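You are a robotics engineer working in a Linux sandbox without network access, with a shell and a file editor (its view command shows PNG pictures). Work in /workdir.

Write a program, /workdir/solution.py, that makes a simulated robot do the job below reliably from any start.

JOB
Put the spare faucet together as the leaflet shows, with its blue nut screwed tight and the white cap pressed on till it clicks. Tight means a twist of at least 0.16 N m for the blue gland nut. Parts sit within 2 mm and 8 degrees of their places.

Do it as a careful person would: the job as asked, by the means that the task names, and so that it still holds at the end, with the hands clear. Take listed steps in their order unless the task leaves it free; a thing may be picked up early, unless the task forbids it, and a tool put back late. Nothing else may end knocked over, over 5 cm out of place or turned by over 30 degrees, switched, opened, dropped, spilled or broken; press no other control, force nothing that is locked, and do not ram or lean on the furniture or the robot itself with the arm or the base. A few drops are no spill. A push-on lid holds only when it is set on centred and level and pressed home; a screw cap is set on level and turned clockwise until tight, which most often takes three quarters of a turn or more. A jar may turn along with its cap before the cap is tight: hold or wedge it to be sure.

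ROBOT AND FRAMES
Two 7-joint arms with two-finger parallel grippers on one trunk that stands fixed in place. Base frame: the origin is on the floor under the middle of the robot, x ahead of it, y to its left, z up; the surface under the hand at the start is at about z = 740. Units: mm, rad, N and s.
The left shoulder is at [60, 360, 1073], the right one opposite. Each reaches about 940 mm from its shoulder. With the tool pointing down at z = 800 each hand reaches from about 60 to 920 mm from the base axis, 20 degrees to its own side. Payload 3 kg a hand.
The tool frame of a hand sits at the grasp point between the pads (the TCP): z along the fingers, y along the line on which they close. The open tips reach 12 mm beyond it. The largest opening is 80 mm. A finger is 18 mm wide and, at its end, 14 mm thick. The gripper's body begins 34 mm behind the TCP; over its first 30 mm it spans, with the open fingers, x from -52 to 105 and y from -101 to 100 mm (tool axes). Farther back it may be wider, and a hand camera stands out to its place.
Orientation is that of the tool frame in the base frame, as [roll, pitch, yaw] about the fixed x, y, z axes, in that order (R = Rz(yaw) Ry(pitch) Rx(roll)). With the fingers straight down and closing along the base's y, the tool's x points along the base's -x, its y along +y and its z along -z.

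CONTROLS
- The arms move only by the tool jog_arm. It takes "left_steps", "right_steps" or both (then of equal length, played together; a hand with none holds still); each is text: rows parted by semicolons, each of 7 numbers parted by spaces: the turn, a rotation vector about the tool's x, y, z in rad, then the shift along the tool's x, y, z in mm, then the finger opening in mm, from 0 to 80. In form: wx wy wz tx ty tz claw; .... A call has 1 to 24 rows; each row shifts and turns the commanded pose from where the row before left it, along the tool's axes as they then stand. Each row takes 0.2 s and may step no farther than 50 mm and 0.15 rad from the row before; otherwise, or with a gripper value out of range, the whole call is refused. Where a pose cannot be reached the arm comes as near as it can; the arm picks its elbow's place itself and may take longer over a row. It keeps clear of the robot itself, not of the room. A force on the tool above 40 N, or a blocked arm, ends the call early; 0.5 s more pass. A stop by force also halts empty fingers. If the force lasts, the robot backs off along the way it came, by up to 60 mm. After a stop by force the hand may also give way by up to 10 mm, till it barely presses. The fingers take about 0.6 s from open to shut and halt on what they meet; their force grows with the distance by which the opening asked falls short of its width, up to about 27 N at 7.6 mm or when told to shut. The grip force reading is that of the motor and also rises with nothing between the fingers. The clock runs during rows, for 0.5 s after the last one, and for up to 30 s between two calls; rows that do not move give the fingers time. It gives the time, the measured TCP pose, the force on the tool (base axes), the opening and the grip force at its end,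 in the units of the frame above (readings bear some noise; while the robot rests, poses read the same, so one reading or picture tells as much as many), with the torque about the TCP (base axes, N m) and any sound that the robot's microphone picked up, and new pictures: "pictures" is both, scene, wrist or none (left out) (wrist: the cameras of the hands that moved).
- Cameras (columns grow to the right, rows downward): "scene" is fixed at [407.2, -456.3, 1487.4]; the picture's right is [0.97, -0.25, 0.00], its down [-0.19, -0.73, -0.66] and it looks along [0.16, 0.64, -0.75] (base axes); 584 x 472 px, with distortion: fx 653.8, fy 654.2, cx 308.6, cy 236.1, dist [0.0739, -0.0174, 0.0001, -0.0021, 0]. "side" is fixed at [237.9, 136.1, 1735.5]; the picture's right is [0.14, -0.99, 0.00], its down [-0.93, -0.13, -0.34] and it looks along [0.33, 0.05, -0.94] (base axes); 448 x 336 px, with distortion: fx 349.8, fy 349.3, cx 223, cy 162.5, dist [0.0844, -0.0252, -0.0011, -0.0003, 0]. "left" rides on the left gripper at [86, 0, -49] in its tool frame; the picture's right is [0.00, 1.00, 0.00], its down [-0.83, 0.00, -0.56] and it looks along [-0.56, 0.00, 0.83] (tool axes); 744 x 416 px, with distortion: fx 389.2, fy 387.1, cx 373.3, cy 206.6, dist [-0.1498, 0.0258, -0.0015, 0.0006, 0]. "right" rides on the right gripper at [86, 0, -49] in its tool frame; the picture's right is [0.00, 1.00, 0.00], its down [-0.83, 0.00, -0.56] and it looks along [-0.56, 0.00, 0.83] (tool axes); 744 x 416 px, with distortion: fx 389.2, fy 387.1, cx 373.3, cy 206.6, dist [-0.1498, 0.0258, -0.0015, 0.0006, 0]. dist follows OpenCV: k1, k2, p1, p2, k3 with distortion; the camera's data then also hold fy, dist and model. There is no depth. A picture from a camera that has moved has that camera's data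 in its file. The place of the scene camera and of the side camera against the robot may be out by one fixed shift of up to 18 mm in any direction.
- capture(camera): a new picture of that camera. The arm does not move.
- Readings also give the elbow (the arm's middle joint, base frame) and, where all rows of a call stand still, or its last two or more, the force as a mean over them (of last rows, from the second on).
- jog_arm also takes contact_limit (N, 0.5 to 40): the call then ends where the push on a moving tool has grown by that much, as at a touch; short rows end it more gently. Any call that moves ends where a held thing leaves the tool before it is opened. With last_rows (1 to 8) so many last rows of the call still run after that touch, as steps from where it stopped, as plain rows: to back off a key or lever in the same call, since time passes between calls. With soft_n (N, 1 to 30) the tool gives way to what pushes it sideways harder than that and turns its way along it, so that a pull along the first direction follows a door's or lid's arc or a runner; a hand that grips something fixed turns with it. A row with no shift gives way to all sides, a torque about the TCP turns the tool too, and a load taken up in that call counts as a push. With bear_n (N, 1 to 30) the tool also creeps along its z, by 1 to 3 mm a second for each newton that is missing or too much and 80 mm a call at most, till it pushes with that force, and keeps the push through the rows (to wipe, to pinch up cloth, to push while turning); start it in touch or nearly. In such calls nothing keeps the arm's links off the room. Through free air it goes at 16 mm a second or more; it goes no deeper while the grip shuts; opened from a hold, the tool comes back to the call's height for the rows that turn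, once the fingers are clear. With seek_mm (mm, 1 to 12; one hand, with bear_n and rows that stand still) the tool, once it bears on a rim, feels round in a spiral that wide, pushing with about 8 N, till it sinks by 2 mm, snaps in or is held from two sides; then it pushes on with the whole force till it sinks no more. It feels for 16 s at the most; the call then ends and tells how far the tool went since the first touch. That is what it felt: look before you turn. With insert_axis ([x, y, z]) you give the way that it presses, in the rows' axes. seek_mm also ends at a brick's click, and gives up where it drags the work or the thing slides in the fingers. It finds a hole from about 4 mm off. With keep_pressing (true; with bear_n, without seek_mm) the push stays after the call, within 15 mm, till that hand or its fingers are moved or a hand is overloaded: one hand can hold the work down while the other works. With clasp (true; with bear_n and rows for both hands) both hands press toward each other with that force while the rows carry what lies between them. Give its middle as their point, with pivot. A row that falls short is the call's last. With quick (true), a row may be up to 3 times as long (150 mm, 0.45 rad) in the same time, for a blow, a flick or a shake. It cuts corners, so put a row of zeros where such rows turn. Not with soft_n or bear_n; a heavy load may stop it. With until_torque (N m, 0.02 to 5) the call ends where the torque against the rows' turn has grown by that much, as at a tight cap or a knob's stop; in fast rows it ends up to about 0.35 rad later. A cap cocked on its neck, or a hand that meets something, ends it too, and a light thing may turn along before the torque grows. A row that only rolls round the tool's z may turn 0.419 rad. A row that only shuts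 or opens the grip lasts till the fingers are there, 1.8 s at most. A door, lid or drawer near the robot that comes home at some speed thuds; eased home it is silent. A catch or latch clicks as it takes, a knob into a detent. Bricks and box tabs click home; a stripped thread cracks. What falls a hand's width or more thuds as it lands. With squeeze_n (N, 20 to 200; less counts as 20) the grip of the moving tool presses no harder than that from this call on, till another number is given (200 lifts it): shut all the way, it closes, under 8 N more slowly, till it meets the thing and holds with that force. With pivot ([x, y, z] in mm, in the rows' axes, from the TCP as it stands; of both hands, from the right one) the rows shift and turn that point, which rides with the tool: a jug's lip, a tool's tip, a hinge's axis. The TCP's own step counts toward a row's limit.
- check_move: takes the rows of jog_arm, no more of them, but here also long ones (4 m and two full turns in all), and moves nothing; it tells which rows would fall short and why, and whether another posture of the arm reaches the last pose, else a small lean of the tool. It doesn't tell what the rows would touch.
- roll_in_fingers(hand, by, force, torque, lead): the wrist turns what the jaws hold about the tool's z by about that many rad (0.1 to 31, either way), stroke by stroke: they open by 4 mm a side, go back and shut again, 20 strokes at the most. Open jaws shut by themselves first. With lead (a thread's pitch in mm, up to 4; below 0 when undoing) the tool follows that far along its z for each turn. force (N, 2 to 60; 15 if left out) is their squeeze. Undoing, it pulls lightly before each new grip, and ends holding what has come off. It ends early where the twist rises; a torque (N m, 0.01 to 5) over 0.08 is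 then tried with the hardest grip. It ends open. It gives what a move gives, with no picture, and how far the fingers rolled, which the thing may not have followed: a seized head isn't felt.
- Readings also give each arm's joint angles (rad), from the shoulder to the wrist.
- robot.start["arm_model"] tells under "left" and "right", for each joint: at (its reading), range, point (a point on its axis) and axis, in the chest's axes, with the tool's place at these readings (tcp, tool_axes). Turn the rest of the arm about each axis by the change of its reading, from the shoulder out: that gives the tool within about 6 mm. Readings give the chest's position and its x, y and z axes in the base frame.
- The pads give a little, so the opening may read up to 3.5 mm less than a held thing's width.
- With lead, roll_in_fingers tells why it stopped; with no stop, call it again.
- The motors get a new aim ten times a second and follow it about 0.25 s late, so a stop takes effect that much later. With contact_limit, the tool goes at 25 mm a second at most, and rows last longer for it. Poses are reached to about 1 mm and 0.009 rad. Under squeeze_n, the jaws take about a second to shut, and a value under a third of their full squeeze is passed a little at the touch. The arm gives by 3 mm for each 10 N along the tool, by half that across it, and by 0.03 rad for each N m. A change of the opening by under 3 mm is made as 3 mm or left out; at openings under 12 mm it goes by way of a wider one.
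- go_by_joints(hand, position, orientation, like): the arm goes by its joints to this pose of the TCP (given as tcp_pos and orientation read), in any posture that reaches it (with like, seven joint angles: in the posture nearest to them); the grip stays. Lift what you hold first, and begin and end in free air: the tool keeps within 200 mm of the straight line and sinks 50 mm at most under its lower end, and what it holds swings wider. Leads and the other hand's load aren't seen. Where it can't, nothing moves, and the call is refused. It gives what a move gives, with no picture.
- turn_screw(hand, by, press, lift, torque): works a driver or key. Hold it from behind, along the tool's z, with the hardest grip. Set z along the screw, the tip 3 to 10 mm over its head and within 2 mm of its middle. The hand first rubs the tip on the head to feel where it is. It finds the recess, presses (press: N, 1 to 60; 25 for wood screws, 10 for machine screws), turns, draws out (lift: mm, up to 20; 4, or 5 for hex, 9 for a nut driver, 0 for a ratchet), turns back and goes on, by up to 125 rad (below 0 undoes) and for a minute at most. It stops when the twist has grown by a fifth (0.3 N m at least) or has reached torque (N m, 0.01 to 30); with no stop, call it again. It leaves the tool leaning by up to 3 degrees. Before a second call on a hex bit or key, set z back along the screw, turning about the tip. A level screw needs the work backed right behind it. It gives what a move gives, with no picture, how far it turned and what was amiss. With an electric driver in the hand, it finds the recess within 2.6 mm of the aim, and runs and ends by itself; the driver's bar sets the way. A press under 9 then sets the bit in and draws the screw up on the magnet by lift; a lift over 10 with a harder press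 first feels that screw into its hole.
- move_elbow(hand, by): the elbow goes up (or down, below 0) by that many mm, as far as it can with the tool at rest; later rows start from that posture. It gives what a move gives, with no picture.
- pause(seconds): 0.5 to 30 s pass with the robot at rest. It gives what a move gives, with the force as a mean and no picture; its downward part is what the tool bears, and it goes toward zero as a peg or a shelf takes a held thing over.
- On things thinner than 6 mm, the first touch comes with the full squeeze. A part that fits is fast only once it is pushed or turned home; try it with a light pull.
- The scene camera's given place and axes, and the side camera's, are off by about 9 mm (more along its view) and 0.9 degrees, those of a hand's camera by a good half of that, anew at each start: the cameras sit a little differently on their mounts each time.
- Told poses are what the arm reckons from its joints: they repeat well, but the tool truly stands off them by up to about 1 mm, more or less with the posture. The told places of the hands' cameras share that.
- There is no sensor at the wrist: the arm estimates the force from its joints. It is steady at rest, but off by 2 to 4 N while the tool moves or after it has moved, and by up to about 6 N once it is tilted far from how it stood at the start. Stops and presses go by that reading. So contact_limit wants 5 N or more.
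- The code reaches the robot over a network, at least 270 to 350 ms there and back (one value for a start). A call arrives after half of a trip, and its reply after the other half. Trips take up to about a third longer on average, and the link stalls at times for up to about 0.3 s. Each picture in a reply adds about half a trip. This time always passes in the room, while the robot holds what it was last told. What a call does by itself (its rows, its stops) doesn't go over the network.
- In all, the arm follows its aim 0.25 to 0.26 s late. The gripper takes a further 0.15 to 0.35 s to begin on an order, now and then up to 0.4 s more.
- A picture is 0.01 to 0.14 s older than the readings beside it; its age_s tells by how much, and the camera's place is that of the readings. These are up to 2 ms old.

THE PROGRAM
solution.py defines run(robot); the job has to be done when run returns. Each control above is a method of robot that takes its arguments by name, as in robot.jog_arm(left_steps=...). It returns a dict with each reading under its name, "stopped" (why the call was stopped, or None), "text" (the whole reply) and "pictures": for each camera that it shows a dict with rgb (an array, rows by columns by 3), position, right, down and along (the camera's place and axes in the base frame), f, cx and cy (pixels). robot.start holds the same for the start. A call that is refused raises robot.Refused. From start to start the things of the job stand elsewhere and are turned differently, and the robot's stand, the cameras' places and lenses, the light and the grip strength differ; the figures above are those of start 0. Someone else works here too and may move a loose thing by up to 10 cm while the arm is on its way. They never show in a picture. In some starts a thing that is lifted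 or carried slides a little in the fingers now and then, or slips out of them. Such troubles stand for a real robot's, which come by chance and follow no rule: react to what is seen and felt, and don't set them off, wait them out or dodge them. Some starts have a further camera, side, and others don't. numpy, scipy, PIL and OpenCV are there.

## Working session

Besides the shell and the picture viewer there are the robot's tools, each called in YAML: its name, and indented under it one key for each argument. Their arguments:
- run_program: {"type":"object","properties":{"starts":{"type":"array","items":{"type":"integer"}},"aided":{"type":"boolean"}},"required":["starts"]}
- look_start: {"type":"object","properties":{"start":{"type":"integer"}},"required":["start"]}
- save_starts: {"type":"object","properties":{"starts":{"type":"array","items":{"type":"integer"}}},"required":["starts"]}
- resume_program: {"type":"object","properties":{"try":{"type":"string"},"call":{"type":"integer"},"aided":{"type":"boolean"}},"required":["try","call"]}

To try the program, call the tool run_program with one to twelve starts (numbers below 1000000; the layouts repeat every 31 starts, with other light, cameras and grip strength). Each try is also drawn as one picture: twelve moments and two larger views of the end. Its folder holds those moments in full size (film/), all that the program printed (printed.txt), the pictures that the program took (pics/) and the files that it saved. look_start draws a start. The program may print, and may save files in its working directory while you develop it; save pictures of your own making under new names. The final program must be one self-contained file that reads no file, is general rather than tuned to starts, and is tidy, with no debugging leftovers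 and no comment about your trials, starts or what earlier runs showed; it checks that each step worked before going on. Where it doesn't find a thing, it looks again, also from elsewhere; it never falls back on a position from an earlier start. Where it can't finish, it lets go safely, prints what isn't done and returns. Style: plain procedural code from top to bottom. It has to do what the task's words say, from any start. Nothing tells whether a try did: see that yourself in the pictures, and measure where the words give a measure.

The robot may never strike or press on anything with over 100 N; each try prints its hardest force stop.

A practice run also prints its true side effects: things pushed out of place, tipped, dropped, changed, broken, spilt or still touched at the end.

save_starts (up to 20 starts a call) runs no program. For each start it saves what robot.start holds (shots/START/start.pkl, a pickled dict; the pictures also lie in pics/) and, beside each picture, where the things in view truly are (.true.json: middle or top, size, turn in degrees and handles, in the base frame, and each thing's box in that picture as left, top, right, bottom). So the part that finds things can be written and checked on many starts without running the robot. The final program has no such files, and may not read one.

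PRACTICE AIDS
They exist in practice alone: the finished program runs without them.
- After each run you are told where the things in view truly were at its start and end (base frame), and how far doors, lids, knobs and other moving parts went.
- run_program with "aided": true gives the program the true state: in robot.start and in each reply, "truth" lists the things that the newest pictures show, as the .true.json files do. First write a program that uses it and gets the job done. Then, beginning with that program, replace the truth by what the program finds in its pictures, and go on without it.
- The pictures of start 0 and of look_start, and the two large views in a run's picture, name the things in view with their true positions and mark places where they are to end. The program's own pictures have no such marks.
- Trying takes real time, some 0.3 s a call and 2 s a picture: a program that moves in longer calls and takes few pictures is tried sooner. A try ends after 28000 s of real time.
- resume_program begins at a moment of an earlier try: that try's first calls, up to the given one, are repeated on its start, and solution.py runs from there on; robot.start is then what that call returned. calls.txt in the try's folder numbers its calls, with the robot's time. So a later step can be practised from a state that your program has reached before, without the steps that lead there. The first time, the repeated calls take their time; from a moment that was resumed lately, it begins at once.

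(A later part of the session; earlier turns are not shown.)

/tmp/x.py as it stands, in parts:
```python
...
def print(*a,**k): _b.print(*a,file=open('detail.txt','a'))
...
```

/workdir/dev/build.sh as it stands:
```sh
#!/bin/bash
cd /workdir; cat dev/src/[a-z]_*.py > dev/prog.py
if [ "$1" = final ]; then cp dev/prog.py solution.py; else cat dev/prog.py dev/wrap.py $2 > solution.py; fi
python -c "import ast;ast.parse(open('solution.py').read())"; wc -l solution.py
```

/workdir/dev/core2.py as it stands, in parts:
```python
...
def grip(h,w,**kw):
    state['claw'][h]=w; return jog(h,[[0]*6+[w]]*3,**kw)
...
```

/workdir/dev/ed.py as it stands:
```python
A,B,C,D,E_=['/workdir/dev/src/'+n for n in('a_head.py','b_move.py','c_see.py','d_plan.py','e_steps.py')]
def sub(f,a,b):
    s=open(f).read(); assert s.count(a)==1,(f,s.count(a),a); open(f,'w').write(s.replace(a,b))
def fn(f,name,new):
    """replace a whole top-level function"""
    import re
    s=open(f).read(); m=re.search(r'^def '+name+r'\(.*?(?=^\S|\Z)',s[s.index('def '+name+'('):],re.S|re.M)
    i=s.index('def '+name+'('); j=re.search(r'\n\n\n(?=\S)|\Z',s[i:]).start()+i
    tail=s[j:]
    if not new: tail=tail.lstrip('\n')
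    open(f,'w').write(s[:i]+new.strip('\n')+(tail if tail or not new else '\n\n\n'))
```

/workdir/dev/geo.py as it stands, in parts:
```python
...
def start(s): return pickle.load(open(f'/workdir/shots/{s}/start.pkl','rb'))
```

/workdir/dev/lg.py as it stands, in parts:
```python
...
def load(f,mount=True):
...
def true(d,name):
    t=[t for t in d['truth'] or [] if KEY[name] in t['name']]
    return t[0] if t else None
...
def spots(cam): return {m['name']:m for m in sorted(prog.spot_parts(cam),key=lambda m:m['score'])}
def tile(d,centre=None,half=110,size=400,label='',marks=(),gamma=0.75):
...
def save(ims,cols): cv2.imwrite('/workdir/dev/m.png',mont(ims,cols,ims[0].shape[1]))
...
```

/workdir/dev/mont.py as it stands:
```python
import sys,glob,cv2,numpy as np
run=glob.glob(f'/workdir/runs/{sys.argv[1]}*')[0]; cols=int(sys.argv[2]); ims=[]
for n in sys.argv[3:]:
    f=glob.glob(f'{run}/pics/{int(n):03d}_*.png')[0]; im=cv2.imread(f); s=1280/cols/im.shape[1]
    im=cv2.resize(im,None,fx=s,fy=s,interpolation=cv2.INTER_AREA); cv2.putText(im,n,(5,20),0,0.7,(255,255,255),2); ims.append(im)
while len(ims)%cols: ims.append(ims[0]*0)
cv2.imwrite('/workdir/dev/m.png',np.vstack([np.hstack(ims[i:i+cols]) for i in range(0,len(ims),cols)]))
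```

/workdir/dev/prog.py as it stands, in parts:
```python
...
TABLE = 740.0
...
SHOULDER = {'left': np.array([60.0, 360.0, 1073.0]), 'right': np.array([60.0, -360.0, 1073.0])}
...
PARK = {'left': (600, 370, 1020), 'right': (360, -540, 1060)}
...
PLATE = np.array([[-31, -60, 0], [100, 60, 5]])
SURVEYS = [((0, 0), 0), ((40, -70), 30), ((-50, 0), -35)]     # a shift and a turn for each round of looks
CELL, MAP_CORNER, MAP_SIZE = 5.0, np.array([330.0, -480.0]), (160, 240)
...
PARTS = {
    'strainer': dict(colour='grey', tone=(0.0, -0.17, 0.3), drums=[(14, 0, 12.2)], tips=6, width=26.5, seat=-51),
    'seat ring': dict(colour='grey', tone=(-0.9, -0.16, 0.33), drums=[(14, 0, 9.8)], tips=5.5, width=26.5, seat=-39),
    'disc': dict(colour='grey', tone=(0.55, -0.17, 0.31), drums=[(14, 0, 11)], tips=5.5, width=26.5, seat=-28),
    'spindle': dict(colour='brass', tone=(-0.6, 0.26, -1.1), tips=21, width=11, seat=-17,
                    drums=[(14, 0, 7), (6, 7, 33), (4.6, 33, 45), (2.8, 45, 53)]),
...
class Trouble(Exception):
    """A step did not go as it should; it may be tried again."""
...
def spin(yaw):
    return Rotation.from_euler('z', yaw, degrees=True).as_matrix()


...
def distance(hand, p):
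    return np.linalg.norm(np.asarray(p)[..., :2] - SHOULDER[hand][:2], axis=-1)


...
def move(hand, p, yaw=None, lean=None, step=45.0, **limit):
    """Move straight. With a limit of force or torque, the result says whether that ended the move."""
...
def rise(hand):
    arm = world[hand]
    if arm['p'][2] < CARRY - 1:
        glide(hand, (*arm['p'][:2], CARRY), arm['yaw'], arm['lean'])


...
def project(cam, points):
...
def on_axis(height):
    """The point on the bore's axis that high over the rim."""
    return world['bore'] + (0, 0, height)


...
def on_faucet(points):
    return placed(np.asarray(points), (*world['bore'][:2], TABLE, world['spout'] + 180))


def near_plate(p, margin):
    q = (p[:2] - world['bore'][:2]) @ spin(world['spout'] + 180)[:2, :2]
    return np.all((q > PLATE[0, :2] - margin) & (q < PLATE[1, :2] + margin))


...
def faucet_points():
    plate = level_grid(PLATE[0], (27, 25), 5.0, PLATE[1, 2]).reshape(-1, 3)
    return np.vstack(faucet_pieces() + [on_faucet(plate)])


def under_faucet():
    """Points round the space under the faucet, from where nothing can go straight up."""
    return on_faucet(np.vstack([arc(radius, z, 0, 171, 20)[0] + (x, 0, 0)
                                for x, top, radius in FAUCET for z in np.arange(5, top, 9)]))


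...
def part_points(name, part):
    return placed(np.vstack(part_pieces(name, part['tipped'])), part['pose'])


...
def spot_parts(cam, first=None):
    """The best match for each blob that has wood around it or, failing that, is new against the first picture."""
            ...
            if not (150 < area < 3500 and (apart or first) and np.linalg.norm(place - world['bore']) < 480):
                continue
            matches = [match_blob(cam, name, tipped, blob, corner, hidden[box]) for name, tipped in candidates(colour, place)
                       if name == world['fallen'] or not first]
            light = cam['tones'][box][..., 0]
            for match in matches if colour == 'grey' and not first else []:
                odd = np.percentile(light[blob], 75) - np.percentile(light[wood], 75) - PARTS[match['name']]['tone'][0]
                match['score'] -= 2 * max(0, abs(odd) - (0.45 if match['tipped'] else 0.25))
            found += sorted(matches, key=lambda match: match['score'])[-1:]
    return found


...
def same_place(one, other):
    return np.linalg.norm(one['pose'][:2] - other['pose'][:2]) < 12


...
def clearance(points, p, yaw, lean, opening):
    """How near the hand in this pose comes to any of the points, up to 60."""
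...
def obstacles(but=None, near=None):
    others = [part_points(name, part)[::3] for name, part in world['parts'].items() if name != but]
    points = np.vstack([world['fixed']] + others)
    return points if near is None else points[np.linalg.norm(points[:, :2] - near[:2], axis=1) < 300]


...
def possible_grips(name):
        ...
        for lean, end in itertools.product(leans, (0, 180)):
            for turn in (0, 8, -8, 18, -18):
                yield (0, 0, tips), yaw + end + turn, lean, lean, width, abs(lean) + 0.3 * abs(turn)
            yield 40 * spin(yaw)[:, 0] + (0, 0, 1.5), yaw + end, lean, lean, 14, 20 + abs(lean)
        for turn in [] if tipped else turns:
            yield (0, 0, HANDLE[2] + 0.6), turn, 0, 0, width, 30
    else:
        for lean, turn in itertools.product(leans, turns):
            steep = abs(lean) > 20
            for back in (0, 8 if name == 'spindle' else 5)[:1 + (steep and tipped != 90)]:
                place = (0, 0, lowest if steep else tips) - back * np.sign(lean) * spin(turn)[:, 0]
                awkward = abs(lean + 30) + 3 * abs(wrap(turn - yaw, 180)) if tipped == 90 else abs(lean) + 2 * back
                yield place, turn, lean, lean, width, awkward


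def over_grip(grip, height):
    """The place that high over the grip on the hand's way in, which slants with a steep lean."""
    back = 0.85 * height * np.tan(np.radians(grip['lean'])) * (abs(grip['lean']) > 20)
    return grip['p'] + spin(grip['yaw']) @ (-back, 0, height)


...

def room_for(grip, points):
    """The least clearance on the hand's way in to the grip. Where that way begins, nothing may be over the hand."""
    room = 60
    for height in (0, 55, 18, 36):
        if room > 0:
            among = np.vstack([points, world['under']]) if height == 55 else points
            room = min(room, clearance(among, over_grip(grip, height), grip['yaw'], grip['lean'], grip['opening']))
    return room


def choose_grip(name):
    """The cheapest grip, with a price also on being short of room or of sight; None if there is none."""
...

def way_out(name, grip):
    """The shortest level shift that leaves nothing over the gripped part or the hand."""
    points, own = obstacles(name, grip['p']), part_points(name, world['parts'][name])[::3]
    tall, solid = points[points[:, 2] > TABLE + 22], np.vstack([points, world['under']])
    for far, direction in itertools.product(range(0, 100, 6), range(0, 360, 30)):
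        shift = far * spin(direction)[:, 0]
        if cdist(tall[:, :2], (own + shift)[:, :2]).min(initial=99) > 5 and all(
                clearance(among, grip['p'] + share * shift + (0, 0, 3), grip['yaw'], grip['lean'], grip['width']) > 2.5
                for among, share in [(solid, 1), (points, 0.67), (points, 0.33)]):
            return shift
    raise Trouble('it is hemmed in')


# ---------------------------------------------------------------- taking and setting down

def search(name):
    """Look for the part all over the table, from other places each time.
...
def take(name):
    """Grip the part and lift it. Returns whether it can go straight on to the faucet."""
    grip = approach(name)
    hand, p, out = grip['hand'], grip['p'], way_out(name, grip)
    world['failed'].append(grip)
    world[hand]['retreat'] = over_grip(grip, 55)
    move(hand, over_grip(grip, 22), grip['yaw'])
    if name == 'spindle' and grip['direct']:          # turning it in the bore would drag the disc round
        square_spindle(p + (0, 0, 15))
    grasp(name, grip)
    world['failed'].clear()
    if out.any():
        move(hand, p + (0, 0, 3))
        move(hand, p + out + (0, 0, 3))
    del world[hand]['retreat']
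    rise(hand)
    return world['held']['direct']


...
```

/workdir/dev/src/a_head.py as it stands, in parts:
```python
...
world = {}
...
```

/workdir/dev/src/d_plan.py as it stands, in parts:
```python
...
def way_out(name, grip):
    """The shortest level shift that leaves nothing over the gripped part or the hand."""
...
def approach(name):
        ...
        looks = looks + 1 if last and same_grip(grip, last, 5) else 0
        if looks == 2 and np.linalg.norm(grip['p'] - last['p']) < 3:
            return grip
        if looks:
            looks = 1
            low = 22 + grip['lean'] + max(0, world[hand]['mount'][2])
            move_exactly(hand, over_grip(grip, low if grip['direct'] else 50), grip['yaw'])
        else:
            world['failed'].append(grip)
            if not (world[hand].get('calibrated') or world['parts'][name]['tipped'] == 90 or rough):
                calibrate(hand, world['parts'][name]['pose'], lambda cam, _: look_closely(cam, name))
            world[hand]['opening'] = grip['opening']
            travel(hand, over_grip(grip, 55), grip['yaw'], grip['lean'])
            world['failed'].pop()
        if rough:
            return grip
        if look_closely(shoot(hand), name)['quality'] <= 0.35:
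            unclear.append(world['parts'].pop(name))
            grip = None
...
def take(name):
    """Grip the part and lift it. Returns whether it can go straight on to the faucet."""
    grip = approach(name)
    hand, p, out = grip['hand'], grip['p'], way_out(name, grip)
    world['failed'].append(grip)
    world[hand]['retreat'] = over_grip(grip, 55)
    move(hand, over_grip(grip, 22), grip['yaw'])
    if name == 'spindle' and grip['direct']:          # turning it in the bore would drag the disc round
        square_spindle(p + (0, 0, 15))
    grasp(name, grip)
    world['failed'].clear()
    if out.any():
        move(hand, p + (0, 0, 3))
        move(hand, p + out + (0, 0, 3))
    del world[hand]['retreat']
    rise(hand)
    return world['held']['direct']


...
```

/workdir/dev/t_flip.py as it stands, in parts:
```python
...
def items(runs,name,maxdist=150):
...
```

```bash
cd /workdir; cat > /tmp/e.py <<'EOF'
import sys,re; sys.path.insert(0,'dev')
from ed import *
sub(D,"""    hand, p, out = grip['hand'], grip['p'], way_out(name, grip)
    world['failed'].append(grip)
""","""    world['failed'].append(grip)
    hand, p, out = grip['hand'], grip['p'], way_out(name, grip)
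""")
sub(C,"""            found += sorted(matches""","""            for match in matches if colour != 'brass' and np.any(around & faucet[box]) else []:
                match['score'] -= 0.2 * (match['tipped'] == 90)       # half hidden, it only seems to lie on its side
            found += sorted(matches""")
EOF
python /tmp/e.py; dev/build.sh; cat dev/lg.py | head -40; cat dev/t_spot.py; ls runs/056_start335/p0{47,48,49,50,51,52,53,54,55,56}* runs/056_start335/p0{80,81,82,83,84,85,86,87}* | xargs -n1 basename | tr '\n' ' '
```

```text
1480 solution.py
import sys,glob,pickle,os; sys.path.insert(0,'/workdir/dev')
import prog
from prog import *
from mont import mont
KEY={'strainer':'strainer','seat ring':'seat ring','disc':'valve disc','spindle':'spindle','packing ring':'packing','nut':'gland','lever':'faucet lever','cap':'lever cap'}
NAME={k.replace(' ',''):k for k in KEY}
class _R:
    def capture(s,camera): return {'pictures':{camera:s.p}}
_rb=_R()
def load(f,mount=True):
    d=pickle.load(open(f,'rb')); p=dict(d['pic']); p['rgb']=cv2.imdecode(p['rgb'],-1); h=d['hand']
    world['robot']=_rb; _rb.p=p; world[h]=dict(d['arm']); world['reply']=d['reply']
    world.pop('held',None); world['fallen']=None; world['spout']=180; world['todo']=list(PARTS); world.update(d['world'])
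    if 'bore' in world: world['faucet']=np.vstack(faucet_pieces())
    if 'wood' not in world[h]:
        w=pickle.load(open(os.path.dirname(f)+'/world.pkl','rb'))
        if 'wood' in w[h]: world[h]['wood']=w[h]['wood']
    cam=shoot(h); d['rgb']=p['rgb']; d['cam']=cam
    b=os.path.basename(f)[:-4].split('_',2); d['name']=NAME.get(b[1]); d['tag']=b[2]; d['n']=int(b[0][1:])
    return d
def true(d,name):
    t=[t for t in d['truth'] or [] if KEY[name] in t['name']]
    return t[0] if t else None
def true_pose(d,name):
    t=true(d,name)
    if not t: return None
    c=np.array(t['centre'],float)
    if name=='lever': c-=28.5*spin(t['yaw'])[:,0]
    return np.r_[c[:2],t['foot_top_z'][0],t['yaw']]
def spots(cam): return {m['name']:m for m in sorted(prog.spot_parts(cam),key=lambda m:m['score'])}
def tile(d,centre=None,half=110,size=400,label='',marks=(),gamma=0.75):
    im=d['rgb'][:,:,::-1]
    if centre is None: k=size/744; o=np.zeros(2); out=cv2.resize(im,None,fx=k,fy=k,interpolation=cv2.INTER_AREA)
    else:
        k=size/(2*half); o=np.asarray(centre)-half
        out=cv2.warpAffine(im,np.array([[k,0,-k*o[0]],[0,k,-k*o[1]]]),(size,size),flags=cv2.INTER_CUBIC)
    out=(255*(out/255.)**gamma).astype(np.uint8)
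    for pts,col in marks:
        for q in np.reshape(pts,(-1,2)): cv2.circle(out,tuple(int(v) for v in np.clip((q-o)*k*8,-1e5,1e5)),10,col,-1,cv2.LINE_AA,3)
    out=np.ascontiguousarray(out[::-1,::-1]); cv2.putText(out,label,(4,16),0,0.5,(0,255,255),1,cv2.LINE_AA); return out
import sys; sys.path.insert(0,'dev')
from lg import *
# spot_parts against the truth on the survey pictures of logged runs
for run in sys.argv[1:]:
  for r in sorted(glob.glob(f'runs/{run}*')):
    if not os.path.exists(r+'/world.pkl'): continue
    w=pickle.load(open(r+'/world.pkl','rb')); best={}; wrong=[]; T={}; cnt={}
    for f in sorted(glob.glob(r+'/p00[1-4]_*')):
        d=load(f); world.update(bore=w['bore'],spout=180 if abs(w.get('spout',180))<90 else w.get('spout',180)); cam=mounted(d['cam'],w['left']['mount'])
        for n in PARTS:
            if true(d,n): T[n]=true_pose(d,n)
        world['parts']={}
        for n,p in spots(cam).items():
            if p['score']<0.6: continue
            cnt[n]=cnt.get(n,0)+1
            if p['score']>best.get(n,{'score':0})['score']: best[n]=p
            if n in T and np.linalg.norm(p['pose'][:2]-T[n][:2])>12: wrong.append((d['n'],n,round(float(p['score']),2),*np.round(p['pose'][:2]).tolist()))
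    print(r[5:],' '.join(f"{n[:4]}:{cnt[n]},{best[n]['score']:.2f},{np.linalg.norm(best[n]['pose'][:2]-T[n][:2]):.0f}" if n in best and n in T else f'{n[:4]}:--' for n in PARTS),wrong or '')
p047_strainer_approach.pkl p048_strainer_approach.pkl p049_strainer_survey.pkl p050_strainer_survey.pkl p051_strainer_survey.pkl p052_strainer_survey.pkl p053_strainer_inspect.pkl p054_strainer_approach.pkl p055_strainer_survey.pkl p056_strainer_survey.pkl p080_disc_approach.pkl p081_disc_approach.pkl p082_disc_survey.pkl p083_disc_survey.pkl p084_disc_survey.pkl p085_disc_survey.pkl p086_disc_inspect.pkl p087_disc_approach.pkl 
```

```bash
cd /workdir; git -C /workdir status 2>/dev/null | head -1; ls dev/mont.py; head -c 300 dev/mont.py; grep -rn "def mont" /tmp/*.py dev/*.py 2>/dev/null | head; ls dev/__pycache__
```

```text
dev/mont.py
import sys,glob,cv2,numpy as np
run=glob.glob(f'/workdir/runs/{sys.argv[1]}*')[0]; cols=int(sys.argv[2]); ims=[]
for n in sys.argv[3:]:
    f=glob.glob(f'{run}/pics/{int(n):03d}_*.png')[0]; im=cv2.imread(f); s=1280/cols/im.shape[1]
    im=cv2.resize(im,None,fx=s,fy=s,interpolation=cv2.INTER_AREA); cls: cannot access 'dev/__pycache__': No such file or directory
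```

```bash
cd /workdir; mv dev/mont.py dev/pm.py; grep -hn "mont(" dev/*.py | cut -c1-200 | head -5; cat > dev/mont.py <<'EOF'
import cv2,numpy as np
def mont(ims,cols,out='/workdir/dev/m.png'):
    ims=list(ims); h=max(i.shape[0] for i in ims); w=max(i.shape[1] for i in ims)
    ims=[np.pad(i,((0,h-i.shape[0]),(0,w-i.shape[1]),(0,0))) for i in ims]
    while len(ims)%cols: ims.append(ims[0]*0)
    cv2.imwrite(out,np.vstack([np.hstack(ims[i:i+cols]) for i in range(0,len(ims),cols)]))
EOF
tail -8 dev/lg.py | cut -c1-220
cat > dev/t_cut.py <<'EOF'
import sys; sys.path.insert(0,'dev')
from lg import *
for run in sys.argv[1:]:
  for r in sorted(glob.glob(f'runs/{run}*')):
    w=pickle.load(open(r+'/world.pkl','rb')); last=None; T={}
    for f in sorted(glob.glob(r+'/p*.pkl'))[12:]:
        if not ('survey' in f or 'inspect' in f): continue
        d=load(f); n=d['name']
        if true(d,n): T[n]=true(d,n)
        if n not in T: continue
        m=spots(d['cam']).get(n)
        if n!=last: print('\n',r[5:],n,np.round(np.array(T[n]['centre'])-on_axis(-105)),T[n]['tilt'],end=': '); last=n
        print(f"{d['tag'][0]}{m['score']:.2f}{'T' if m['tipped'] else ''}/{np.linalg.norm(m['pose'][:2]-T[n]['centre'][:2]):.0f}" if m and m['score']>0.5 else '-',end=' ')
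EOF
python dev/t_cut.py 056
```

```text
41:def save(ims,cols): cv2.imwrite('/workdir/dev/m.png',mont(ims,cols,ims[0].shape[1]))
12:cv2.imwrite('dev/m.png',mont(ims,3 if half else 2,ims[0].shape[1]))
23:    cv2.imwrite('dev/m.png',mont(ims,4,500))
    out=np.ascontiguousarray(out[::-1,::-1]); cv2.putText(out,label,(4,16),0,0.5,(0,255,255),1,cv2.LINE_AA); return out
def save(ims,cols): cv2.imwrite('/workdir/dev/m.png',mont(ims,cols,ims[0].shape[1]))
if __name__=='__main__':
    run=glob.glob(f'/workdir/runs/{sys.argv[1]}*')[0]; cols=int(sys.argv[2]); ims=[]
    for n in sys.argv[3:]:
        for f in sorted(glob.glob(f'{run}/p{int(n):03d}*' if n.isdigit() else f'{run}/p*{n}*')):
            d=load(f); ims.append(tile(d,size=1900//cols,label=os.path.basename(f)[:-4]))
    save(ims,cols)

 056_start335 cap [-66. -22.   6.] 0: s0.95/1 - - s0.89/1 i0.91/1 - - i0.96/0 
 056_start335 strainer [-79. -12.   6.] 0: s0.72/2 - s0.61/2 s0.65/5 - s0.70/2 - s0.61/2 s0.59/5 i0.90/1 i0.84/1 
 056_start335 nut [-91. -16.   8.] 0: s0.90/2 s0.71/2 s0.83/2 s0.90/2 i0.76/1 i0.92/1 
 056_start335 disc [-93. -11.   5.] 0: s0.92/1 s0.73/2 s0.89/1 s0.94/2 i0.68/1 i0.93T/1 i0.98/2 
 056_start338 packing ring [ -5. -91.   5.] 0: s0.93/3 s0.70/2 s0.87/2 s0.90/4 i0.98/3 s0.92/3 s0.69/3 s0.83/2 s0.92/3 i0.98/3 
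 056_start338 cap [-91. -21.   6.] 0: s0.96/2 - s0.86/1 s0.95/3 i0.92/2 i0.93/1 - - s0.90T/3 s0.96/3 i0.97/2 i0.95/2 
 056_start338 seat ring [-129.   88.    5.] 0: - - s0.88/1 s0.88T/4 i0.98/2 - - s0.86/1 s0.89T/4 i0.98/2 
 056_start338 strainer [-219.  125.    6.] 0: - - s0.97/2 - i0.99/2 i0.69/1 - - s0.97/2 - i1.00/2 i0.70/1 
 056_start338 nut [-123.   21.    8.] 0: - - s0.90/2 s0.94/3 i0.99/2 i0.96/1 - - s0.90/2 s0.94/4 i0.99/2 i0.96/1 
 056_start338 disc [-80. -11.   5.] 0: s0.50/2 - s0.62/1 s0.82/4 - s0.52/2 - s0.66/2 s0.82/4 - s0.53/2 - s0.61/2 s0.84/4 - s0.51/2 - s0.63/2 s0.81/4 i0.96/2 
 056_start338 spindle [-75. -22.  26.] 0: s0.77/3 - - s0.80/3 i0.76/2 
```

```bash
cd /workdir; cat > dev/mont.py <<'EOF'
import cv2,numpy as np
def mont(ims,cols,width=None):
    ims=list(ims); h=max(i.shape[0] for i in ims); w=max(i.shape[1] for i in ims)
    ims=[np.pad(i,((0,h-i.shape[0]),(0,w-i.shape[1]),(0,0))) for i in ims]
    while len(ims)%cols: ims.append(ims[0]*0)
    return np.vstack([np.hstack(ims[i:i+cols]) for i in range(0,len(ims),cols)])
EOF
cat > dev/t_mc.py <<'EOF'
import sys,pickle,glob,time,re
import numpy as np
G={}; exec(open('dev/prog.py').read(),G); globals().update({k:v for k,v in G.items() if k!='__builtins__'})
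L={}
for f in sorted(glob.glob('runs/0[3-5]*/world.pkl')):
    w=pickle.load(open(f,'rb'))
    if len(w['parts'])==8 and 'bare' in w: L[int(re.search(r'start(\d+)',f)[1])%31]=f
half,N=int(sys.argv[1]),int(sys.argv[2]); tot=bad=0; t=time.time()
for lay,f in sorted(L.items())[half::2]:
    w=pickle.load(open(f,'rb')); world.clear(); world.update(w); world['failed']=[]; world['fallen']=None
    old=w['fixed']; q=(old-world['bore'])@spin(world['spout']+180)
    keep=~((q[:,0]>-95)&(q[:,0]<101)&(np.abs(q[:,1])<61)&(old[:,2]<TABLE+120))
    world['fixed']=np.vstack([old[keep],faucet_points()]); world['under']=under_faucet()
    for h in SHOULDER: world[h].update(p=np.array(PARK[h],float))
    P=dict(w['parts']); rng=np.random.default_rng(lay); out=[]
    for k,name in enumerate(PARTS):
        for _ in range(N):
            world['parts']={n:dict(P[n],tipped=0) for n in list(PARTS)[k:]}
            d=rng.uniform(30,100)*spin(rng.uniform(0,360))[:,0]; part=dict(pose=P[name]['pose']+np.r_[d,rng.uniform(-20,20)],tipped=0); pts=part_points(name,part)
            others=obstacles(name)
            low=others[others[:,2]<pts[:,2].max()+2]
            if cdist(pts[:,:2],low[:,:2]).min()<4 or near_plate(part['pose'],0) or not world['bare'][tuple(np.clip(((part['pose'][:2]-MAP_CORNER)/CELL).astype(int),0,(159,239)))] and not near_plate(part['pose'],70): continue
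            world['parts'][name]=part; tot+=1; c=None
            for _ in range(3):
                g=choose_grip(name); c='none'
                if not g: break
                try: way_out(name,g); c=None; break
                except Trouble: c='hem'; world['failed'].append(g)
            world['failed']=[]
            if c: bad+=1; out.append(f"{name[:5]}{np.round(part['pose'][:2]-world['bore'][:2]).astype(int).tolist()}{c[0]}"+('R' if min(distance(h,part['pose']) for h in SHOULDER)>860 else ''))
    if out: print(lay,*out,flush=True)
print(len(L),'layouts',bad,'of',tot,round(time.time()-t),'s')
EOF
export OMP_NUM_THREADS=1 OPENBLAS_NUM_THREADS=1; (timeout 570 python dev/t_mc.py 0 12 > /tmp/m1.txt 2>&1 &); timeout 570 python dev/t_mc.py 1 12 > /tmp/m2.txt 2>&1; sleep 5; cat /tmp/m1.txt /tmp/m2.txt
```

```text
17 disc[212, 229]nR cap[-68, 2]n
23 strai[279, 246]nR strai[267, 206]nR
29 seat [-49, 12]n
30 layouts 5 of 1255 266 s
10 seat [-55, -15]n
16 lever[89, -125]n
18 lever[165, -212]n lever[142, -183]n
28 seat [-72, 19]n
30 lever[117, -103]n lever[118, -120]n
30 layouts 7 of 1246 263 s
```

```bash
cd /workdir; (cat dev/x_under.py; echo "_NAMES=['packing ring','cap','seat ring','strainer','nut','disc']") > /tmp/x.py; dev/build.sh dev /tmp/x.py
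```

```text
1531 solution.py
```

run_program:
  starts: [339,333]
  aided: true

```text
start 339: the program ran to its end; ended at 1717 s after 991 calls; force stops 0; side effects: none; picture: runs/057_start339/film.png
truly, at the start (base frame, mm): steel strainer cup middle [566.0, 145.0, 746.0], turned -88.0 degrees; black seat ring middle [628.0, 97.0, 745.0], turned 6.0 degrees; white valve disc middle [620.0, 192.0, 745.0], turned -105.0 degrees; brass spindle middle [656.0, 7.0, 766.0], turned -48.0 degrees; red packing ring middle [489.0, 262.0, 745.0], turned -171.0 degrees; blue faucet lever middle [717.0, -91.0, 746.0], turned 13.0 degrees; blue gland nut middle [782.0, 209.0, 748.0], turned -83.0 degrees; white lever cap middle [524.0, 94.0, 746.0], turned -93.0 degrees
truly, at the end (base frame, mm): steel strainer cup middle [409.0, -80.0, 746.0], turned 147.0 degrees; black seat ring middle [529.0, -100.0, 745.0], turned 67.0 degrees; white valve disc middle [610.0, 260.0, 745.0], turned -96.0 degrees; brass spindle middle [656.0, 7.0, 766.0], turned -48.0 degrees; red packing ring middle [489.0, 262.0, 745.0], turned -171.0 degrees; blue faucet lever middle [717.0, -91.0, 746.0], turned 13.0 degrees; blue gland nut middle [782.0, 209.0, 748.0], turned -83.0 degrees; white lever cap middle [464.0, 21.0, 746.0], turned -140.0 degrees; faucet leaflet middle [966.0, 100.0, 873.0], turned -91.0 degrees; fan wheel middle [620.0, -460.0, 761.0], turned -90.0 degrees
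packing ring setup failed it is hemmed in
cap (-80,1) r-49 out[-78. -45.] ok p21+16 tilt 0 z 915.0
seat ring setup failed pick failed 3 times
strainer (-77,7) r-49 out[-15.  26.] ok p57+59 tilt 0 z 912.0
nut setup failed pick failed 3 times
disc (-69,14) l-49 out[ 0. 24.] ok p130+11 tilt 0 z 912.0

start 333: the program ran to its end; ended at 1019 s after 628 calls; force stops 0; side effects: none; picture: runs/057_start333/film.png
truly, at the start (base frame, mm): steel strainer cup middle [855.0, 359.0, 746.0], turned 125.0 degrees; black seat ring middle [737.0, 320.0, 745.0], turned 20.0 degrees; white valve disc middle [556.0, 288.0, 745.0], turned 62.0 degrees; brass spindle middle [535.0, -17.0, 766.0], turned 83.0 degrees; red packing ring middle [488.0, 352.0, 745.0], turned 74.0 degrees; blue faucet lever middle [633.0, -229.0, 746.0], turned 164.0 degrees; blue gland nut middle [483.0, 202.0, 748.0], turned 54.0 degrees; white lever cap middle [644.0, 227.0, 746.0], turned 74.0 degrees; faucet leaflet middle [905.0, 80.0, 873.0], turned -89.0 degrees
truly, at the end (base frame, mm): steel strainer cup middle [671.0, 341.0, 746.0], turned 162.0 degrees; black seat ring middle [390.0, -99.0, 745.0], turned -133.0 degrees; white valve disc middle [556.0, 288.0, 745.0], turned 62.0 degrees; brass spindle middle [535.0, -17.0, 766.0], turned 83.0 degrees; red packing ring middle [488.0, 352.0, 745.0], turned 74.0 degrees; blue faucet lever middle [633.0, -229.0, 746.0], turned 164.0 degrees; blue gland nut middle [490.0, -180.0, 748.0], turned -162.0 degrees; white lever cap middle [644.0, 227.0, 746.0], turned 74.0 degrees; faucet leaflet middle [905.0, 80.0, 873.0], turned -89.0 degrees
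packing ring setup failed pick failed 3 times
cap setup failed it is hemmed in
seat ring (-71,9) l-49 out[ 0. 24.] ok p24+19 tilt 0 z 912.0
strainer setup failed pick failed 3 times
nut (-73,-5) l-49 out[-47.  27.] ok p61+17 tilt 0 z 914.0
disc setup failed pick failed 3 times
```

```bash
cd /workdir; grep -v "pick: no hand" runs/057_start339/detail.txt | cut -c1-130 | head -60; echo; grep -v "pick: no hand" runs/057_start333/detail.txt | cut -c1-130
```

```text
prepared [721.  70.] -180.0 lean 0 missing []
  plan packing ring r 160 -49 relay -49 w26.5 650 63 0 
# packing ring setup failed it is hemmed in
  plan cap r 150 -49 relay -49 w17 641 71 0 
  plan cap r 180 -49 relay -49 w17 523 96 0 
  plan cap l 30 9 relay 9 w17 575 149 0 
  plan cap r 130 -42 relay -42 w17 643 70 0 
  plan cap r 150 -42 relay -42 w17 640 72 0 
fetch: the fingers did not shut on it
# cap (-80,1) r-49 out[-78. -45.] ok p21+16 tilt 0 z 915.0
  plan seat ring l -70 31 relay 31 w26.5 630 97 0 
  plan seat ring l 90 -49 relay -49 w26.5 673 87 0 
# seat ring setup failed pick failed 3 times
  plan strainer r 120 -49 relay -49 w26.5 644 77 0 
  plan strainer r 140 -49 relay -49 w26.5 565 146 0 
  plan strainer l -104 -34 relay -34 w26.5 466 35 36 90
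fetch: the fingers did not shut on it
  plan strainer l -100 -49 relay -49 w26.5 461 35 40 90
  plan strainer r 120 -49 relay -49 w26.5 647 76 0 
fetch: the arm fell short of its aim
  plan strainer l -92 -49 relay -49 w26.5 461 34 28 90
  plan strainer l 90 -49 relay -49 w26.5 646 76 0 
  plan strainer r 120 -49 relay -49 w26.5 644 75 0 
# strainer (-77,7) r-49 out[-15.  26.] ok p57+59 tilt 0 z 912.0
  plan nut r 140 -49 relay -49 w43.7 653 74 0 
# nut setup failed pick failed 3 times
  plan disc l -40 31 relay 31 w26.5 637 82 0 
  plan disc l 90 -49 relay -49 w26.5 652 84 0 
  plan disc l 40 -49 relay -49 w26.5 619 193 0 
  plan disc l 90 -49 relay -49 w26.5 653 86 0 
# disc (-69,14) l-49 out[ 0. 24.] ok p130+11 tilt 0 z 912.0
END 31 elbow (385, 1308.7) q7 3.067 cpu 86 pics 141 todo ['disc', 'strainer', 'seat ring', 'spindle', 'packing ring', 'nut', 'leve

prepared [669.5 119.5] -180.0 lean 0 missing []
  plan packing ring l -90 -49 relay -49 w26.5 607 104 0 
# packing ring setup failed pick failed 3 times
  plan cap l -120 -49 relay -49 w17 593 122 0 
# cap setup failed it is hemmed in
  plan seat ring l 90 -49 relay -49 w26.5 598 129 0 
  plan seat ring l -150 -49 relay -49 w26.5 736 319 0 
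  plan seat ring l 90 -49 relay -49 w26.5 597 126 0 
fetch: the fingers did not shut on it
# seat ring (-71,9) l-49 out[ 0. 24.] ok p24+19 tilt 0 z 912.0
  plan strainer l -40 9 relay 9 w26.5 857 359 0 
  plan strainer r 120 -42 relay -42 w26.5 588 133 0 
# strainer setup failed pick failed 3 times
  plan nut l -150 -49 relay -49 w43.7 596 115 0 
  plan nut l -120 -49 relay -49 w43.7 483 203 0 
  plan nut l -150 -48 relay 32 w43.7 597 114 0 180
  plan nut l -140 -42 relay -42 w43.7 595 114 0 
# nut (-73,-5) l-49 out[-47.  27.] ok p61+17 tilt 0 z 914.0
  plan disc r 130 -49 relay -49 w26.5 589 128 0 
  plan disc r 170 -49 relay -49 w26.5 555 287 0 
pick: the arm fell short of its aim
  plan disc r 200 -49 relay -49 w26.5 556 288 0 
pick: the arm fell short of its aim
  plan disc r 170 -49 relay -49 w26.5 555 288 0 
pick: the arm fell short of its aim
# disc setup failed pick failed 3 times
END 13 elbow (378, 440.6) q7 2.11 cpu 46 pics 88 todo ['disc', 'strainer', 'seat ring', 'spindle', 'packing ring', 'nut', 'lever',
```

```bash
cd /workdir; cat > /tmp/t.py <<'EOF'
import sys; sys.path.insert(0,'dev')
from lg import *
ims=[]
for f in sorted(glob.glob('runs/057_start339/p*.pkl'))[56:70]:
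    d=load(f); ms=prog.spot_parts(d['cam'])
    print(os.path.basename(f),world['fallen'],[(m['name'][:5],round(float(m['score']),2),m['tipped'],*np.round(m['pose'][:2]).astype(int).tolist()) for m in ms if m['name'] in('strainer','cap','seat ring','disc') and m['score']>0.5], true(d,'cap') and (true(d,'cap')['centre'],true(d,'cap')['tilt']), world['parts'].get('cap') and (np.round(world['parts']['cap']['pose']),world['parts']['cap']['tipped']))
    if true(d,'cap'): ims.append(tile(d,project(d['cam'],np.array(true(d,'cap')['centre'],float)),60,240,str(d['n'])))
save(ims,5)
EOF
python /tmp/t.py | cut -c1-330
```

```text
p057_strainer_survey.pkl strainer [('cap', 0.96, np.int64(0), 468, 22), ('strai', 0.87, 0, 566, 147), ('disc', 0.91, 0, 619, 194), ('seat ', 0.9, 0, 528, -99)] ([469.0, 21.0, 746.0], 0) (array([469.,  20., 740.,   0.]), np.int64(0))
p058_strainer_inspect.pkl strainer [('disc', 0.9, 0, 622, 194), ('strai', 0.6, 0, 648, 75)] ([469.0, 21.0, 746.0], 0) (array([468.,  22., 740.,   0.]), np.int64(0))
p059_strainer_inspect.pkl None [] ([469.0, 21.0, 746.0], 0) (array([468.,  22., 740.,   0.]), np.int64(0))
p060_strainer_inspect.pkl None [('disc', 0.94, 0, 621, 192)] ([469.0, 21.0, 746.0], 0) (array([468.,  22., 740.,   0.]), np.int64(0))
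p061_strainer_inspect.pkl None [] ([469.0, 21.0, 746.0], 0) (array([468.,  22., 740.,   0.]), np.int64(0))
p062_strainer_inspect.pkl None [] ([469.0, 21.0, 746.0], 0) (array([468.,  22., 740.,   0.]), np.int64(0))
p063_strainer_inspect.pkl None [('disc', 0.93, 0, 620, 192)] ([469.0, 21.0, 746.0], 0) (array([468.,  22., 740.,   0.]), np.int64(0))
p064_strainer_approach.pkl None [('disc', 0.91, 0, 621, 192)] ([469.0, 21.0, 746.0], 0) (array([468.,  22., 740.,   0.]), np.int64(0))
p065_strainer_survey.pkl strainer [('disc', 0.94, 0, 619, 193), ('seat ', 0.91, 0, 528, -101)] ([469.0, 21.0, 746.0], 0) (array([468.,  22., 740.,   0.]), np.int64(0))
p066_strainer_survey.pkl strainer [('disc', 0.89, 0, 619, 191), ('strai', 0.79, 0, 645, 75)] ([469.0, 21.0, 746.0], 0) (array([468.,  22., 740.,   0.]), np.int64(0))
p067_strainer_survey.pkl strainer [('strai', 0.83, 90, 466, 35), ('seat ', 0.8, 0, 528, -101), ('disc', 0.88, 0, 619, 192), ('strai', 0.75, 0, 645, 75)] ([469.0, 21.0, 746.0], 0) (array([468.,  22., 740.,   0.]), np.int64(0))
p068_strainer_survey.pkl strainer [('cap', 0.97, np.int64(0), 468, 23), ('disc', 0.91, 0, 618, 194), ('seat ', 0.89, 0, 528, -99)] ([469.0, 21.0, 746.0], 0) (array([468.,  22., 740.,   0.]), np.int64(0))
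p069_strainer_inspect.pkl strainer [('cap', 0.98, np.int64(0), 471, 22), ('seat ', 0.94, 0, 531, -100)] ([469.0, 21.0, 746.0], 0) (array([468.,  23., 740.,   0.]), np.int64(0))
p070_strainer_approach.pkl None [('cap', 0.96, np.int64(0), 471, 22)] ([469.0, 21.0, 746.0], 0) (array([471.,  22., 740.,   0.]), np.int64(0))
```

View /workdir/dev/m.png

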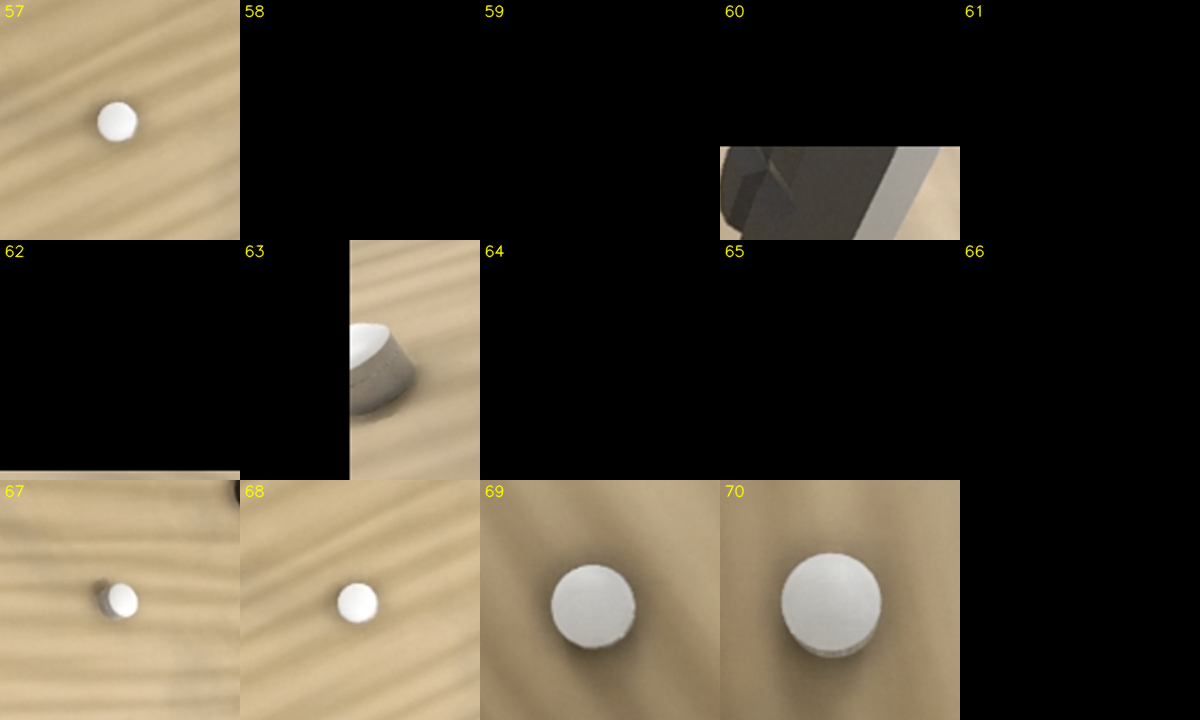

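```bash
cd /workdir; cat > /tmp/e.py <<'EOF'
import sys,re; sys.path.insert(0,'dev')
from ed import *
sub(C,"other['pose'][:2]) < 12","other['pose'][:2]) < 18")
fn(D,'room_for','''
def room_for(grip, points):
    """The least clearance on the hand's way in and as it shuts. Where that way begins, nothing may be over the hand."""
    room = 60
    for height, fingers in [(0, 'opening'), (55, 'opening'), (0, 'width'), (18, 'opening'), (36, 'opening')]:
        if room > 0:
            among = np.vstack([points, world['under']]) if height == 55 else points
            room = min(room, clearance(among, over_grip(grip, height), grip['yaw'], grip['lean'], grip[fingers]))
    return room
''')
fn(D,'way_out','''
def way_out(name, grip):
    """The shortest shift over the table after which the hand can take the part back along its way in."""
    points, own = obstacles(name, grip['p']), part_points(name, world['parts'][name])[::3]
    tall = points[points[:, 2] > TABLE + 22]
    tall -= np.clip(tall[:, 2:] - own[:, 2].max(), 0, 55) * (over_grip(grip, 1) - grip['p'])      # as the part passes
    for far, direction in itertools.product(range(0, 100, 6), range(0, 360, 30)):
        shift = spin(direction) @ (far, 0, min(far, 3))
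        if (cdist(tall[:, :2], (own + shift)[:, :2]).min(initial=99) > 5
                and room_for(dict(grip, p=grip['p'] + shift, opening=grip['width']), points) > 1.4
                and all(clearance(points, grip['p'] + share * shift, grip['yaw'], grip['lean'], grip['width']) > 1.4
                        for share in (0.33, 0.67))):
            return shift
    raise Trouble('it is hemmed in')
''')
sub(D,"""        move(hand, p + out + (0, 0, 3))
    del world[hand]['retreat']
    rise(hand)
""","""        move(hand, p + out)
    retreat = world[hand].pop('retreat')
    if abs(grip['lean']) > STEEP:
        move(hand, retreat + out)
    rise(hand)
""")
sub(D,"(abs(grip['lean']) > 20)","(abs(grip['lean']) > STEEP)")
sub(D,"steep = abs(lean) > 20","steep = abs(lean) > STEEP")
sub(A,"SURVEYS =","STEEP = 20.0                 # a hand that leans more comes in aslant\nSURVEYS =")
EOF
python /tmp/e.py; dev/build.sh; export OMP_NUM_THREADS=1 OPENBLAS_NUM_THREADS=1
cat > dev/t_hem.py <<'EOF'
import sys,pickle,glob,time,re
import numpy as np
G={}; exec(open('dev/prog.py').read(),G); globals().update({k:v for k,v in G.items() if k!='__builtins__'})
for run in sys.argv[1:]:
    w=pickle.load(open(glob.glob(f'runs/{run}*')[0]+'/world.pkl','rb')); world.clear(); world.update(w); P=dict(w['parts']); rng=np.random.default_rng(1); res=[]
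    while len(res)<40:
        k=rng.choice([0,1,2,4,5,7]); name=list(PARTS)[k]; world['parts']={n:P[n] for n in list(PARTS)[k:]}; world['failed']=[]
        x,y=rng.uniform(-92,-46),rng.uniform(-24,24); tgt=dict(pose=np.r_[on_faucet([[x,y,0]])[0],0],tipped=0); pts=part_points(name,tgt)
        if pts[:,0].max()>world['bore'][0]-33 or any(cdist(pts[:,:2],part_points(n,q)[:,:2]).min()<3 for n,q in world['parts'].items() if n!=name): continue
        world['parts'][name]=tgt; c=''
        for _ in range(4):
            g=choose_grip(name)
            if not g: c+='#'; break
            try: o=way_out(name,g); c+=f"{np.linalg.norm(o[:2]):.0f}"; break
            except Trouble: c+='H'; world['failed'].append(g)
        res.append(c)
    print(run,*res)
EOF
(timeout 570 python dev/t_hem.py 057_start339 056_start335 > /tmp/m1.txt 2>&1 &); timeout 570 python dev/t_hem.py 057_start333 056_start338 > /tmp/m2.txt 2>&1; sleep 15; cat /tmp/m1.txt /tmp/m2.txt
```

```text
1485 solution.py
057_start339 # # # # # # # # # # 12 12 # 24 0 # 0 0 6 # 0 # 6 # # 0 0 # 0 # 6 # # # 18 12 6 0 # #
056_start335 0 # # 0 # # # 0 # # # 0 # # # 0 # # # # 0 # 0 # # # # 18 # # # 0 6 # 36 # # # 6 6
057_start333 0 # # 0 # # 18 6 # # 12 6 # 24 0 # 0 0 6 # 0 # 6 # # 0 0 # 0 0 6 0 # # 6 18 6 6 0 #
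056_start338 0 # # 0 # # # 6 # # 12 12 # 24 0 # # # # # 0 # # # 0 0 # 0 0 # # # 6 # 18 HHH6 # # # 0
```

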